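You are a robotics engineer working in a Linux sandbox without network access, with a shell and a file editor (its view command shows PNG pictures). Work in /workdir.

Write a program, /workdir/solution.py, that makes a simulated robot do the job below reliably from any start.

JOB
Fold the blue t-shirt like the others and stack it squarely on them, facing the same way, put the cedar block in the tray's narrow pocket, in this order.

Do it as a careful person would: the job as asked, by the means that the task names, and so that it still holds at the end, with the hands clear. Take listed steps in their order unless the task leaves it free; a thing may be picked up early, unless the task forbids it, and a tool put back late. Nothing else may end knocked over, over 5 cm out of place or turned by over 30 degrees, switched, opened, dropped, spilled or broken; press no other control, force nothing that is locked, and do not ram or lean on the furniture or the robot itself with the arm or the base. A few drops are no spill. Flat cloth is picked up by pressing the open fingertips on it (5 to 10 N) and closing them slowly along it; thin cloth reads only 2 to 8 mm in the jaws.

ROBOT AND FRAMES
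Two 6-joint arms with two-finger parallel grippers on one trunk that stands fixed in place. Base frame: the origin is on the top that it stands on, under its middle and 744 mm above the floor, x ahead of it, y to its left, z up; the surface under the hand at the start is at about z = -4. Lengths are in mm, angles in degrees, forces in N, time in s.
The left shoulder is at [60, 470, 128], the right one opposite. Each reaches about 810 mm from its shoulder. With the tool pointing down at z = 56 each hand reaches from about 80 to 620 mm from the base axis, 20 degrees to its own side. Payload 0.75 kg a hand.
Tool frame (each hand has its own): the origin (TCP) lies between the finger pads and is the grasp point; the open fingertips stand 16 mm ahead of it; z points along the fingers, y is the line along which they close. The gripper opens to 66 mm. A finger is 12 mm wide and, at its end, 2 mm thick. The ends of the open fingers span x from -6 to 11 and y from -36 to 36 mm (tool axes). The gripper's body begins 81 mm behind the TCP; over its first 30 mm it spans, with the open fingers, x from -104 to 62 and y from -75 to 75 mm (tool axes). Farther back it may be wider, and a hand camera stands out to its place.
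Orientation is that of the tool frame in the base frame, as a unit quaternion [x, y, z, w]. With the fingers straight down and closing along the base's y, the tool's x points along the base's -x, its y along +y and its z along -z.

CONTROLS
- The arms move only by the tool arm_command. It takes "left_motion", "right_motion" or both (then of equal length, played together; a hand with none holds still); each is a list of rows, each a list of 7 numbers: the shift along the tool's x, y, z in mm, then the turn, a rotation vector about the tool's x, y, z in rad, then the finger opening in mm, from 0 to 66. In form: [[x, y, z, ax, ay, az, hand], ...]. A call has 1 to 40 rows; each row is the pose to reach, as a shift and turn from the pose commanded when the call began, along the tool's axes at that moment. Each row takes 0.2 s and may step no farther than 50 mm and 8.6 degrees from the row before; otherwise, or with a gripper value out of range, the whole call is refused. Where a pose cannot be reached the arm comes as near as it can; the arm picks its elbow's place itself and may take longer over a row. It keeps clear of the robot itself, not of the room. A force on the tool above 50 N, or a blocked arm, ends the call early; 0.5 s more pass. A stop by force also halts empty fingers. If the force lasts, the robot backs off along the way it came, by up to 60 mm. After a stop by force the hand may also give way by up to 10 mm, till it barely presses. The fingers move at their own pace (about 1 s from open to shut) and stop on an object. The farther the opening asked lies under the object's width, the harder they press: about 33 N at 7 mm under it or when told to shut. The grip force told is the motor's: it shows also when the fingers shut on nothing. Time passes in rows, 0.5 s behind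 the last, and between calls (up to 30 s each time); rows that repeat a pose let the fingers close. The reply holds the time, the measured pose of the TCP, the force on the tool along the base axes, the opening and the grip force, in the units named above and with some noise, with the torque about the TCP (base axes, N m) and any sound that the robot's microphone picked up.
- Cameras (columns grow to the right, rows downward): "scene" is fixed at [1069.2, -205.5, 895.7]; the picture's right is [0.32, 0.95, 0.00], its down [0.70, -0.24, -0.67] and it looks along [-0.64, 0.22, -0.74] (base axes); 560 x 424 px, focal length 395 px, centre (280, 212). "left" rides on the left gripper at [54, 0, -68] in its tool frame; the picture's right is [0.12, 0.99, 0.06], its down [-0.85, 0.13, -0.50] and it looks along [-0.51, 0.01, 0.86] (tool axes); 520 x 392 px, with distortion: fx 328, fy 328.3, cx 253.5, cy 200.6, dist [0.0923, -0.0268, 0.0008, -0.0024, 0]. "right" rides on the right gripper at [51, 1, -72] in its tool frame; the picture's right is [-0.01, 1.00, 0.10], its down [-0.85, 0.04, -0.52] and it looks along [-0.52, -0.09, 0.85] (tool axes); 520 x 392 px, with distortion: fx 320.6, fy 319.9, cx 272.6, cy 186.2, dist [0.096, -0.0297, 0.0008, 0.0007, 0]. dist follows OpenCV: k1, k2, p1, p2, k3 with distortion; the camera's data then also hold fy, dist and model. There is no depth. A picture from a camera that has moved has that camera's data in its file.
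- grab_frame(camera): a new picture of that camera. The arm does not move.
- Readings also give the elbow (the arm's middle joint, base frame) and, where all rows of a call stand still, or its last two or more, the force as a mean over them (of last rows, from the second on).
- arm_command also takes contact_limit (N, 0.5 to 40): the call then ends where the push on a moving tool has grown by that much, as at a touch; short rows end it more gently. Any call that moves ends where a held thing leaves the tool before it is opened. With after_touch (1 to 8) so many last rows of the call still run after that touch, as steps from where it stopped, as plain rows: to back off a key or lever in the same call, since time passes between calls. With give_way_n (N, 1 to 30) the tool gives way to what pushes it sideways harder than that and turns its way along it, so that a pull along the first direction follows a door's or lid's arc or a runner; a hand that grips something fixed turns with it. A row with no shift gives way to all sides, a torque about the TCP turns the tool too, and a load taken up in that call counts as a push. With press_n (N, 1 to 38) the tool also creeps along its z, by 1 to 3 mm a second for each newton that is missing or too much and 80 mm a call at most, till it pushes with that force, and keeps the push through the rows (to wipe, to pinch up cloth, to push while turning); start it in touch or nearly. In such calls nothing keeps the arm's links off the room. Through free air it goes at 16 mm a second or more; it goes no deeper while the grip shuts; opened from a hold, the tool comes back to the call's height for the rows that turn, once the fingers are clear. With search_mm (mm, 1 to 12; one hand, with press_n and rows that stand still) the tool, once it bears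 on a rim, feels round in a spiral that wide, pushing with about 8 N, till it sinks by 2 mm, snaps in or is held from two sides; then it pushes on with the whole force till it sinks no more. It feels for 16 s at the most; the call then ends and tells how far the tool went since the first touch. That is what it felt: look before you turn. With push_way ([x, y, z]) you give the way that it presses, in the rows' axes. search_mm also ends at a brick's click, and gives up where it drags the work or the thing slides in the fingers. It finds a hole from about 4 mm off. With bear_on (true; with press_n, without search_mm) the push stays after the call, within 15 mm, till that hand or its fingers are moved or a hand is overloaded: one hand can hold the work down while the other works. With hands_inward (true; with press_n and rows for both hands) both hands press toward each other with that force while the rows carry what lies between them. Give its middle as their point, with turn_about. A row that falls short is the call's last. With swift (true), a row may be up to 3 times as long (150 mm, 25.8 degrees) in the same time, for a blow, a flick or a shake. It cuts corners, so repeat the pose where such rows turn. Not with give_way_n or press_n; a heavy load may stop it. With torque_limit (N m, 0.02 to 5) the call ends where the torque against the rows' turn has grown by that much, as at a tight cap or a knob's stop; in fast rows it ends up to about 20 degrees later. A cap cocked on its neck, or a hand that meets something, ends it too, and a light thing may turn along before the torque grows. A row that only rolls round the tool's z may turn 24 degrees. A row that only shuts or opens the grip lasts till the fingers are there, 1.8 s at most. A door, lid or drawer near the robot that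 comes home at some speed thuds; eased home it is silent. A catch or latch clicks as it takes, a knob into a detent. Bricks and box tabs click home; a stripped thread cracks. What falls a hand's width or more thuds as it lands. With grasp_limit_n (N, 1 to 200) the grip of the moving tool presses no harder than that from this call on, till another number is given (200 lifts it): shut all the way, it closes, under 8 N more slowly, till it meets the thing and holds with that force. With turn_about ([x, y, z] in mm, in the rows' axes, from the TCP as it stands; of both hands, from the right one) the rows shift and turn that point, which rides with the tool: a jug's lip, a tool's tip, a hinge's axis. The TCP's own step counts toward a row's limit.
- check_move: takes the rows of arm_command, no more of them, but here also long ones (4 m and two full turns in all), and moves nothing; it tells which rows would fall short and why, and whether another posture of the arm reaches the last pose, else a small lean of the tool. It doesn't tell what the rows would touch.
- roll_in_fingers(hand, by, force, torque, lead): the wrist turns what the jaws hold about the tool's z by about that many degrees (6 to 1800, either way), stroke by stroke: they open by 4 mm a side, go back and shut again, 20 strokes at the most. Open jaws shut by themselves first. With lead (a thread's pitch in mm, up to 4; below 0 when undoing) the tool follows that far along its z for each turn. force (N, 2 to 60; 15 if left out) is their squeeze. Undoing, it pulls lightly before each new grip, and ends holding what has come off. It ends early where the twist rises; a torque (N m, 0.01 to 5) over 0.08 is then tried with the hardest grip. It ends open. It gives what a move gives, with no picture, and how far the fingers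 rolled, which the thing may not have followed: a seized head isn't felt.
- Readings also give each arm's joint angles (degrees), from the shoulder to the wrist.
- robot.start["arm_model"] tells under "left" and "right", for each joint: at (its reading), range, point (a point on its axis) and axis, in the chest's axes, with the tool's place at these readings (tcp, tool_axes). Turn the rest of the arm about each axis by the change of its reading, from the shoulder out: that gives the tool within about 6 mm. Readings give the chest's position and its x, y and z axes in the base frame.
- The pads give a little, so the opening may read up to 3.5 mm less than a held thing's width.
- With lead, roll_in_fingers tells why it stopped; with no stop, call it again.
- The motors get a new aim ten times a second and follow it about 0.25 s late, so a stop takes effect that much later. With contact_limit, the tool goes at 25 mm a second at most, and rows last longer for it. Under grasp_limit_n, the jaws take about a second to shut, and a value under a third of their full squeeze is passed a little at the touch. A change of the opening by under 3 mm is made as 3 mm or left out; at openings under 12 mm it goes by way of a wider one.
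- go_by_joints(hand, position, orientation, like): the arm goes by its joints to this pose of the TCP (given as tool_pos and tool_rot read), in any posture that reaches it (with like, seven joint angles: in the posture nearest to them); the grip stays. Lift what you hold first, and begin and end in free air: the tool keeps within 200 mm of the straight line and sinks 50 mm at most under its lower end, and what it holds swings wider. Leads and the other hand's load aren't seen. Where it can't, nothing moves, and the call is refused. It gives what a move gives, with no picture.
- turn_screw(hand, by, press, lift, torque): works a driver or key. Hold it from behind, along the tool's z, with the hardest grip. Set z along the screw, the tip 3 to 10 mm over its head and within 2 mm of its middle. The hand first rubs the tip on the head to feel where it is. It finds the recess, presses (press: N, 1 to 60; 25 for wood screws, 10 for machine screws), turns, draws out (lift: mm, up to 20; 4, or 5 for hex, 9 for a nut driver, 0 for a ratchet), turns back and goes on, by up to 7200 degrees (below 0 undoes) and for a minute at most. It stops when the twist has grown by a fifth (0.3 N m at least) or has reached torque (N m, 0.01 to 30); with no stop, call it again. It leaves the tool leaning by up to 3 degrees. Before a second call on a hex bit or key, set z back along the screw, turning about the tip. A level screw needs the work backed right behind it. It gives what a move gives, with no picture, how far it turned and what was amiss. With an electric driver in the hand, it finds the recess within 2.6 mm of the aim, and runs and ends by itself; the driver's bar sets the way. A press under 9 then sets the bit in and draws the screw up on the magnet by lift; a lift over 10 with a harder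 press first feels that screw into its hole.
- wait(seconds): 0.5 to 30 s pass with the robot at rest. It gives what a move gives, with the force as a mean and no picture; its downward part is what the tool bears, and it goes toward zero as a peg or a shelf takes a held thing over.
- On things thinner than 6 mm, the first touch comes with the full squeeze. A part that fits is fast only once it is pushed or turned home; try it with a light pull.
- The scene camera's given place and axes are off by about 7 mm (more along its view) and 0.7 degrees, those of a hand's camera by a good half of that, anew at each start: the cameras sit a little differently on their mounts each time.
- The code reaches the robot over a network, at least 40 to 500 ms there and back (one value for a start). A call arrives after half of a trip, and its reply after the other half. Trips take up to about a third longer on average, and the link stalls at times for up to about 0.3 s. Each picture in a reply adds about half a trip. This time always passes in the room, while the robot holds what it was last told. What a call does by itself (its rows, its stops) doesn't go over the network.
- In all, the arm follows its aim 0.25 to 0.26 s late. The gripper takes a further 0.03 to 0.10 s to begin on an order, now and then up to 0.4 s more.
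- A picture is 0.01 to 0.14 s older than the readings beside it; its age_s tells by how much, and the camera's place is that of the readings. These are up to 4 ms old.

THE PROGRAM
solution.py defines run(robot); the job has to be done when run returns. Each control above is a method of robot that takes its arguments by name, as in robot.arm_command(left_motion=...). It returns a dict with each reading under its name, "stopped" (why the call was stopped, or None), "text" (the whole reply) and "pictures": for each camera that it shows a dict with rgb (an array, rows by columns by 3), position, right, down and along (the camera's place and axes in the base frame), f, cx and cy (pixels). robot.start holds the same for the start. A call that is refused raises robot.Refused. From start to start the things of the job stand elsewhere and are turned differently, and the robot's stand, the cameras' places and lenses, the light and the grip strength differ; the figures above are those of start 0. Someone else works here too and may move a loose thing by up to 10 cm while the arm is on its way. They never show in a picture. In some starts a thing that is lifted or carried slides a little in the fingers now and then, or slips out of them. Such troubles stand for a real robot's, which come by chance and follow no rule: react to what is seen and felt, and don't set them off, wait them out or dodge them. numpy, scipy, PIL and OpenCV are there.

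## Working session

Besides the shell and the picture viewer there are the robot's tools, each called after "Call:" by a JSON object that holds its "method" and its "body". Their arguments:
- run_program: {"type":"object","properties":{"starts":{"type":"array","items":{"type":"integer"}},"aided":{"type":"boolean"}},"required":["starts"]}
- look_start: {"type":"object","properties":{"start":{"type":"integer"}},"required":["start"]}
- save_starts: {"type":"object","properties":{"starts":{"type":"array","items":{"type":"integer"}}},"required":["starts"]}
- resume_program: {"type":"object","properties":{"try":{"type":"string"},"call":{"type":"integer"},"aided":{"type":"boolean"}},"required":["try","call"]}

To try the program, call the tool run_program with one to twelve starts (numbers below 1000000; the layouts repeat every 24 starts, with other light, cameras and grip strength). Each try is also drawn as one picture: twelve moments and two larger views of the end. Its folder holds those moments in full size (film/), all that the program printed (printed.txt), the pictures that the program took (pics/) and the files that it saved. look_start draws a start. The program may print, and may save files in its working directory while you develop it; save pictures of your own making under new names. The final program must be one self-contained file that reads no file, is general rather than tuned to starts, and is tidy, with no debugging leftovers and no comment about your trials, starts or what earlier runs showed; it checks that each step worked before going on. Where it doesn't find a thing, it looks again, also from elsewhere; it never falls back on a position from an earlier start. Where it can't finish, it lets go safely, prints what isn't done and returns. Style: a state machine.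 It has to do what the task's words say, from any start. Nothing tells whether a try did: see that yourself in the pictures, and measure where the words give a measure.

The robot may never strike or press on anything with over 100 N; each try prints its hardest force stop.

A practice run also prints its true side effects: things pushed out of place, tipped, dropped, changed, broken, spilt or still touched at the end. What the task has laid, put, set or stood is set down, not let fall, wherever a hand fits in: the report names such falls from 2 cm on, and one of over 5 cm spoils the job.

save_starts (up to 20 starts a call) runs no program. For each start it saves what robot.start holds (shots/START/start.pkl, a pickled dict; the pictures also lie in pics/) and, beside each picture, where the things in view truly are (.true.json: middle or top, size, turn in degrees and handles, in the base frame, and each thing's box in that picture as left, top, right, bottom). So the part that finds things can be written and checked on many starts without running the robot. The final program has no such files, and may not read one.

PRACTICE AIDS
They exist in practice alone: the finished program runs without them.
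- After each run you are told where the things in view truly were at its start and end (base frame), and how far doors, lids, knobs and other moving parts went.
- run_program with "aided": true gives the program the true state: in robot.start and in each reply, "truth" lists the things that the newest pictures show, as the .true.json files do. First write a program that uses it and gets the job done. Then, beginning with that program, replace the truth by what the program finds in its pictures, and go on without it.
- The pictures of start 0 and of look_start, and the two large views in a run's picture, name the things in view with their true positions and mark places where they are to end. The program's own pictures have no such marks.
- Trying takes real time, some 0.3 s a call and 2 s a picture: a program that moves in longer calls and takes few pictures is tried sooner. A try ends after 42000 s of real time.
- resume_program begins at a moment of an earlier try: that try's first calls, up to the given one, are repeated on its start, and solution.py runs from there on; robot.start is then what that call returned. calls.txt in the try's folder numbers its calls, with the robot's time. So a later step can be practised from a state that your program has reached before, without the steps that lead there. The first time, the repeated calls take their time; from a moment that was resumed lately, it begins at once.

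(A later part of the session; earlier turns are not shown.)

View /workdir/tmp/v.png

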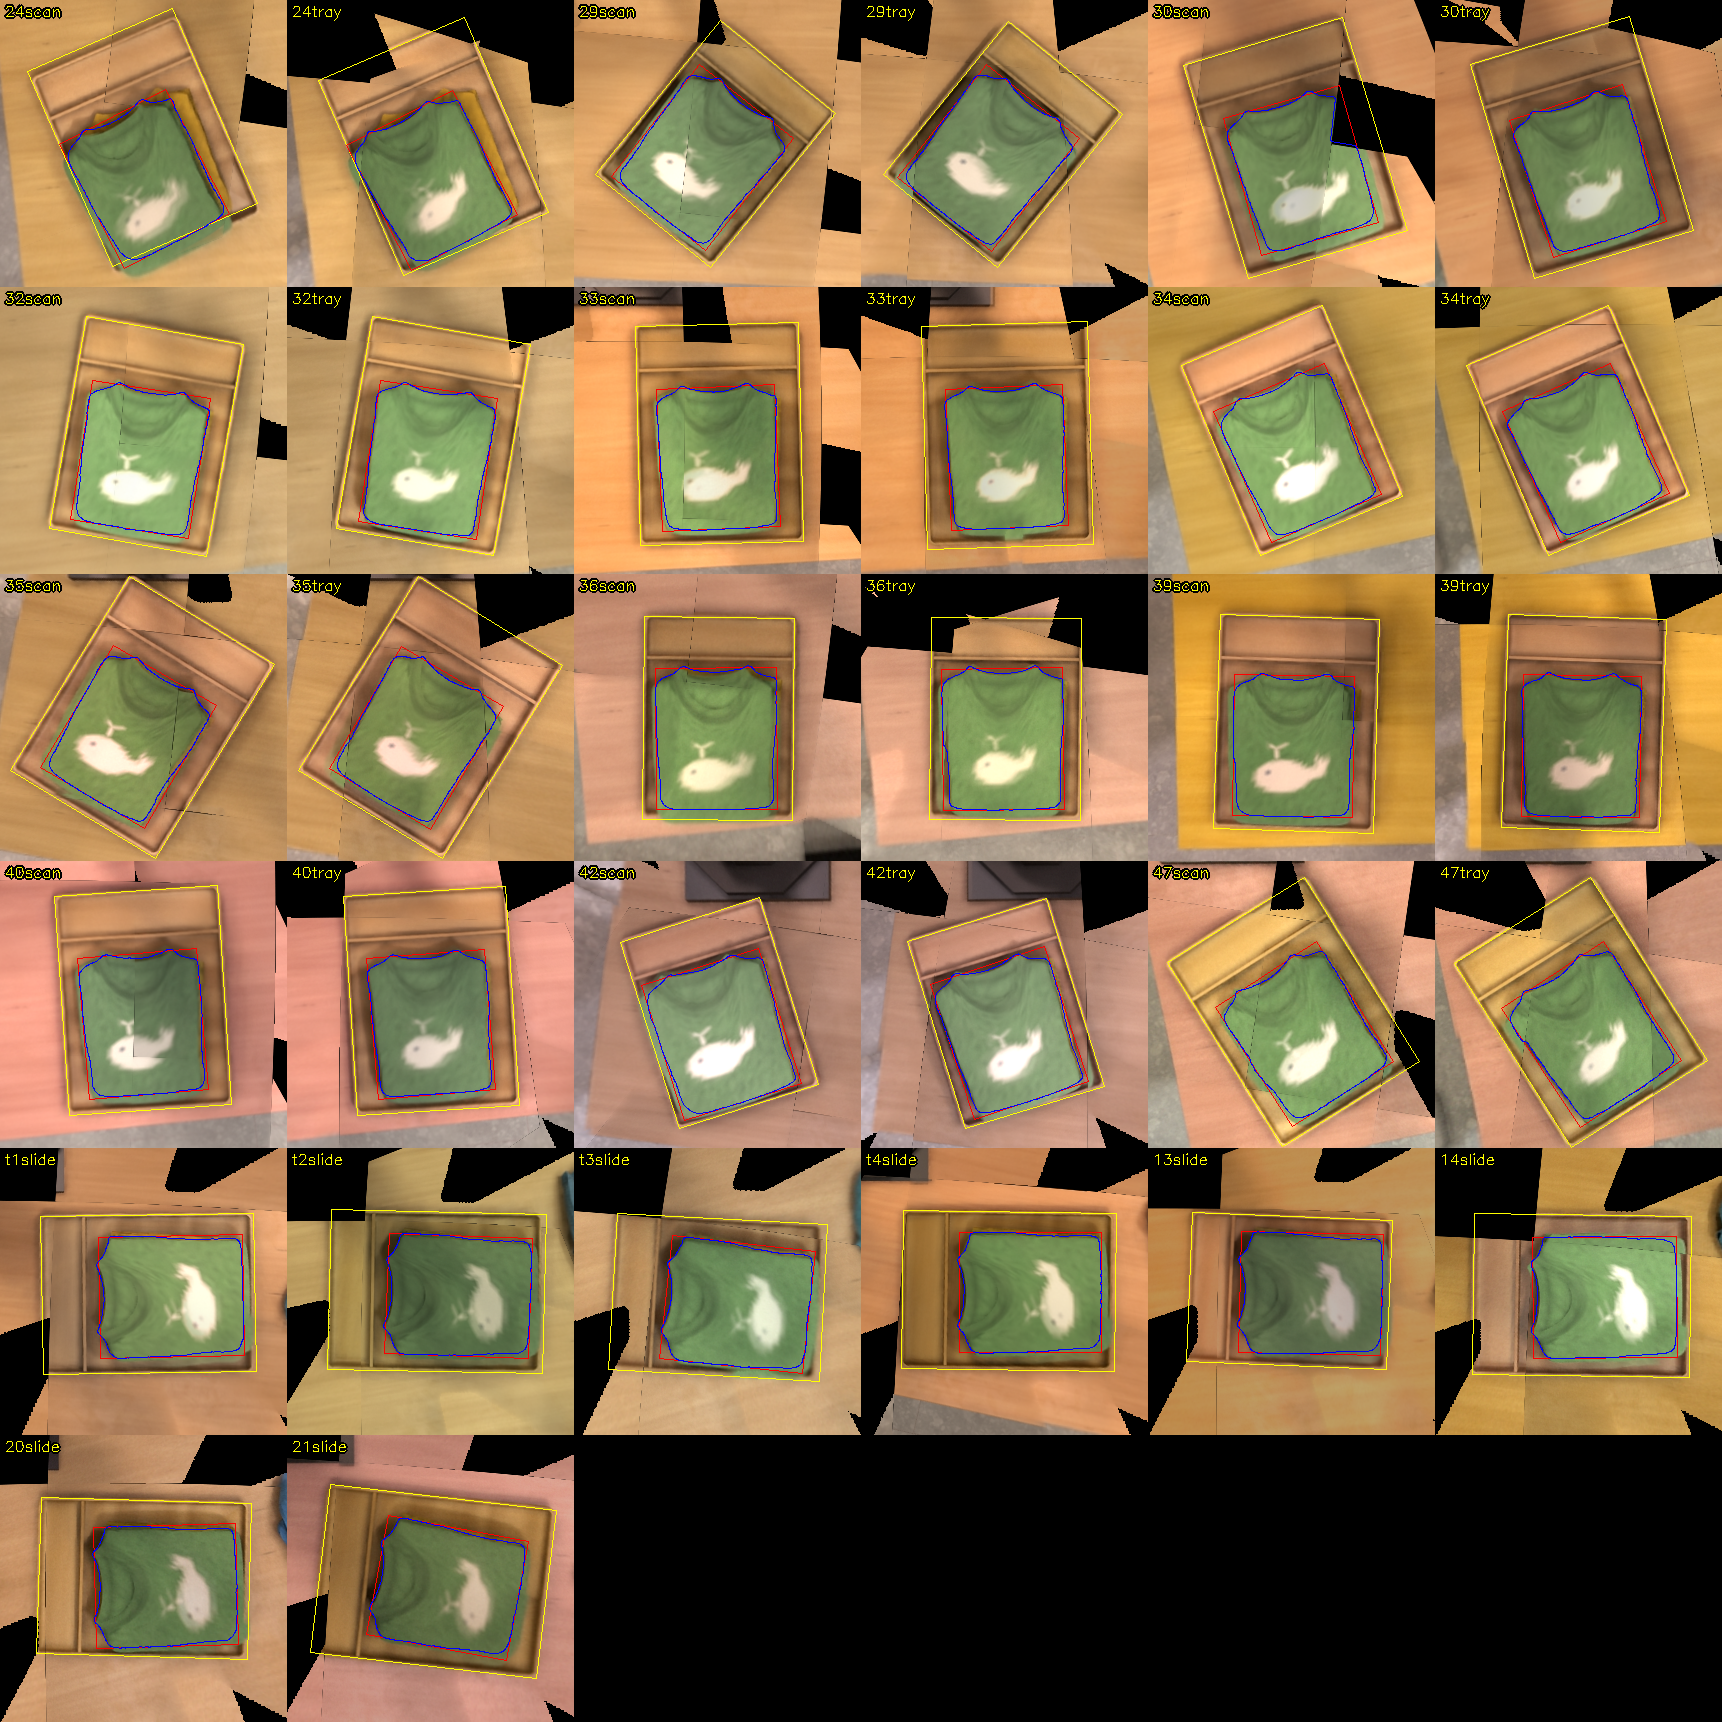

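```bash
cd /workdir && cat src/e_things.py | sed -n 1,60p && cat tmp/mock.py 2>/dev/null | head -30; sed -n '/== stack/,$p' runs/016_start4/dev.txt | cut -c1-170 | head -70
```

```text
# ---------------------------------------------------------------- the block, the pile and the tray

@dataclass(frozen=True)
class Box:
    """A rectangle on the table: its middle, the heading of its length, its length and its width."""
    middle: np.ndarray
    angle: float
    long: float
    wide: float

    def point(self, ahead, aside=0.0):
        return self.middle + np.multiply.outer(ahead, toward(self.angle)) + np.multiply.outer(aside, toward(self.angle + 90))

    def local(self, xy):
        return (xy - self.middle) @ np.stack([toward(self.angle), toward(self.angle + 90)], 1)

    def corners(self):
        return self.point(np.array([1, 1, -1, -1]) * self.long / 2, np.array([1, -1, -1, 1]) * self.wide / 2)


def box_round(points):
    middle, (a, b), angle = cv2.minAreaRect(points.astype(np.float32))
    return Box(np.array(middle), angle + 90 * (b > a), max(a, b), min(a, b))


def block_shapes(rig, view, grid):
    """Each block-sized reddish rectangle on the table in one view, with how clearly it stands out."""
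    colour, bright = tint(view.rgb)
    clear = ~view.arm.hidden & (bright > 0.2 * np.percentile(bright, 85))
    contrast = np.linalg.norm(colour - view.arm.wood, axis=2)
    red = np.where(clear, np.minimum(contrast, 2.5 * (colour - view.arm.wood)[..., 0]), 0.0).clip(0.0)
    foot, bare = view.from_above(grid, rig.table + 2.0, red, clear & (contrast < 0.16))
    top, seen = view.from_above(grid, rig.table + 21.0, red, ~view.arm.hidden)
    for level in (0.1, 0.13, 0.16, 0.2, 0.25, 0.32):
        labels, _ = ndimage.label(grown(shrunk(np.minimum(foot, top) > level, 4 / grid.cell), 4 / grid.cell))
        areas = np.bincount(labels.ravel()) * grid.cell**2
        for label in np.flatnonzero((areas > 400) & (areas < 2000)):
            part = labels == label
            box, halo = box_round(grid.xy[part]), grown(part, 8 / grid.cell)
            if (box.long < 54 and box.wide > 16 and seen[halo].min() > 0.5
                    and bare[grown(part, 30 / grid.cell) & ~halo].mean() > 0.25):
                step = 1 - np.minimum(foot, top)[halo & ~part].mean() / np.percentile(top[part], 25)
                likeness = np.exp(-np.log(areas[label] / 1100)**2)
                yield step * likeness * areas[label] / (box.long + grid.cell) / (box.wide + grid.cell), box


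def find_block(rig, views, near=None):
    grid = Grid((-100, -750), (750, 750), 2.0) if near is None else Grid(near - 150, near + 150, 1.0)
    score, box = max((shape for view in views for shape in block_shapes(rig, view, grid)),
                     key=lambda shape: shape[0], default=(0.0, None))
    if score < 0.55:
        raise Trouble("the cedar block is not in sight")
    return box


def top_height(rig, views, outline):
    """The height over the table at which all views of a folded shirt's print agree."""
    grid, heights, agreement = Grid(outline.middle - 110, outline.middle + 110, 2.0), np.arange(10.0, 100.0, 2.0), []
    inside = outline.depth(grid.xy) > 15
    for height in heights:
A=np.array
def _shirt(T): return [A([230,210.])+S.toward(-45)*218]
def _find(rig,V):
    g=S.Grid((0,-330),(800,760),1.5); l=rig.robot.label
    c,An,hl,hw={'drag':((380,150),0,60,190),'spread':((320,150),0,150,142),'relay':((350,105),-10,220,142)}.get(l,(A([230,210.])+S.toward(-45)*110,-45,114,142))
    return S.Outline(g,(abs((g.xy-c)@S.toward(An))<hl)&(abs((g.xy-c)@S.toward(An+90))<hw))
_t=getattr(S,'tray',None)
def _tray(T):
    if T.label=='stack': T.thing('green')['centre']=[330,-205,30]; return A([330.,-240]),90,[240,320]
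    return _t(T)
S.shirt=_shirt; S.find_shirt=_find; S.shift_seen=lambda *a:np.zeros(2); S.tray=_tray
== stack 112
    tray ([332.0, -246.0, 4.0], 179.0, 0) ([334.0, -212.0, 31.0], [[426.0, -302.0, 37.0], [403.0, -98.0, 32.0], [263.0, -98.0, 32.0], [239.0, -300.0, 37.0]])
[114] stack rows=8 t=158.7 real=490   
    l [322.4 264.6 289.1] d=[ 2.4 -0.4  1.5] yaw=-90 lean=[ 0. -3.] F=[-3.4, 2.5, -3.2] w=66.0 g=0.0
    r [317.9  -3.2 287.1] d=[-2.1  1.8 -0.5] yaw=90 lean=[ 9. 20.] F=[-3.9, -8.6, -6.0] w=66.0 g=0.0
[117] stack rows=3 t=160.1 real=492   
    l [319.3 378.5 285.9] d=[-0.7 -1.5 -1.8] yaw=-90 lean=[ 0. -3.] F=[4.0, -2.1, 2.7] w=66.0 g=0.1
    r [ 319.  -120.3  285.1] d=[-1.  -0.3 -2.6] yaw=90 lean=[0. 3.] F=[2.1, 3.4, 0.5] w=66.0 g=0.1
    truth [[455, 208, -2], [261, -7, -2], [182, 14, -2], [443, 208, 13], [388, 48, -2]] 28.0 0.49
body 312.719246321638 -46.40787044175437 5.999999999999985 225.79010673143304 1.6530352663419232
[120] stack rows=11 t=163.2 real=496   
    l [184.9 150.1  51.8] d=[-0.   4.3 -1.8] yaw=-49 lean=[ 12. -14.] F=[1.3, -0.5, 2.5] w=66.0 g=0.0
    r [309.6   6.8  56.5] d=[2.2 0.6 2.9] yaw=131 lean=[-12.  14.] F=[0.7, -0.8, 2.0] w=66.0 g=0.2
    shift [ 0.  -4.5]
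    shift [1.5 3. ]
[123] stack rows=3 t=164.6 real=498   
    l [185.7 142.1  28.2] d=[ 0.8  0.9 -0.4] yaw=-49 lean=[ 12. -14.] F=[1.5, -1.3, 2.8] w=40.0 g=0.0
    r [309.    8.8  29.2] d=[ 0.1 -0.5  0.6] yaw=131 lean=[-12.  14.] F=[0.0, 0.3, 3.2] w=40.0 g=0.1
[124] stack rows=2 t=165.5 real=501   
    l [186.1 140.8   8.3] d=[ 1.1 -0.5 -0.3] yaw=-49 lean=[ 12. -14.] F=[0.7, -0.6, 1.6] w=40.0 g=0.1
    r [309.    8.3   9.9] d=[ 0.1 -1.   1.3] yaw=131 lean=[-12.  14.] F=[1.0, 0.2, 2.4] w=40.0 g=0.0
[125] stack rows=6 t=172.1 real=552 {'press_n': 8.0}  
    l [187.  136.7   3.6] d=[ 2.  -4.6 -5. ] yaw=-49 lean=[ 12. -14.] F=[0.6, 1.4, 11.7] w=4.2 g=8.0
    r [309.9  16.7   1.2] d=[ 1.   7.4 -7.5] yaw=131 lean=[-12.  14.] F=[3.0, 3.6, 10.0] w=3.6 g=32.8
half 86.8962441925844
[126] stack rows=17 t=176.1 real=591   
    l [ 263.6 -114.2  379.3] d=[-2.1 -1.4 -0.4] yaw=-91 lean=[ 12. -54.] F=[-2.5, 7.3, -5.0] w=3.9 g=7.7
    r [ 259.7 -288.4  383.1] d=[-3.  -1.8 -1.5] yaw=89 lean=[ 0. 18.] F=[2.6, 3.0, 3.6] w=3.1 g=33.1
    truth [[252, -268, 129], [260, -276, 332], [222, -221, 255], [262, -217, 76], [265, -314, 313]] 400.0 0.1
[128] stack rows=7 t=178.2 real=615   
    l [ 466.4 -115.8  175.7] d=[-1.3  0.5  1.1] yaw=-91 lean=[ 20. -48.] F=[-6.6, 7.4, -1.9] w=3.6 g=7.0
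    r [ 483.2 -290.9  192.1] d=[-1.4 -0.5  2.5] yaw=89 lean=[ 0. 18.] F=[-6.5, -1.1, -2.9] w=3.1 g=32.6
    truth [[348, -272, 43], [482, -282, 140], [441, -238, 59], [305, -216, 50], [492, -322, 125]] 209.0 0.21
[130] stack rows=11 t=181.0 real=657   
    l [ 254.7 -114.8  127.4] d=[-0.1 -2.2 -2.3] yaw=-91 lean=[ 10. -18.] F=[-0.3, -0.1, -2.0] w=23.7 g=0.2
    r [ 244.2 -285.3  128.3] d=[-0.5  0.9 -1.4] yaw=89 lean=[10. 18.] F=[-0.3, -0.1, -3.2] w=24.2 g=0.1
[131] stack rows=14 t=184.4 real=661   
    l [329.8 439.7 262.4] d=[-0.2 -0.3  4.8] yaw=-20 lean=[0. 0.] F=[-3.3, 0.8, -2.9] w=66.0 g=0.1
[132] stack rows=5 t=185.9 real=662   
    r [ 333.8 -302.3  296.5] d=[-0.2 -0.3 -1.1] yaw=90 lean=[0. 0.] F=[-3.5, -1.1, -2.7] w=65.5 g=0.1
[134] stack rows=6 t=187.8 real=665   
    r [ 269.  -278.2  297.3] d=[-1.4 -2.6 -0.3] yaw=45 lean=[0. 0.] F=[3.6, 2.3, 3.0] w=65.5 g=0.1
[136] stack rows=6 t=189.6 real=667   
    r [ 245.4 -211.3  298.3] d=[1.4 0.7 0.6] yaw=0 lean=[0. 0.] F=[-2.3, -4.8, -4.0] w=65.5 g=0.1
[138] stack rows=7 t=191.7 real=669   
    r [ 276.6 -142.7  297.8] d=[0.4 0.4 0.2] yaw=-50 lean=[0. 0.] F=[-2.5, -6.1, -4.3] w=65.5 g=0.1
    truth [[344, -273, 43], [307, -279, 45], [391, -239, 51], [301, -219, 41], [328, -317, 43]] 73.0 0.28
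    tray ([332.0, -246.0, 4.0], 179.0, 0) ([334.0, -212.0, 30.0], [[426.0, -302.0, 36.0], [401.0, -98.0, 28.0], [264.0, -97.0, 32.0], [240.0, -300.0, 21.0]])
== end 140
```

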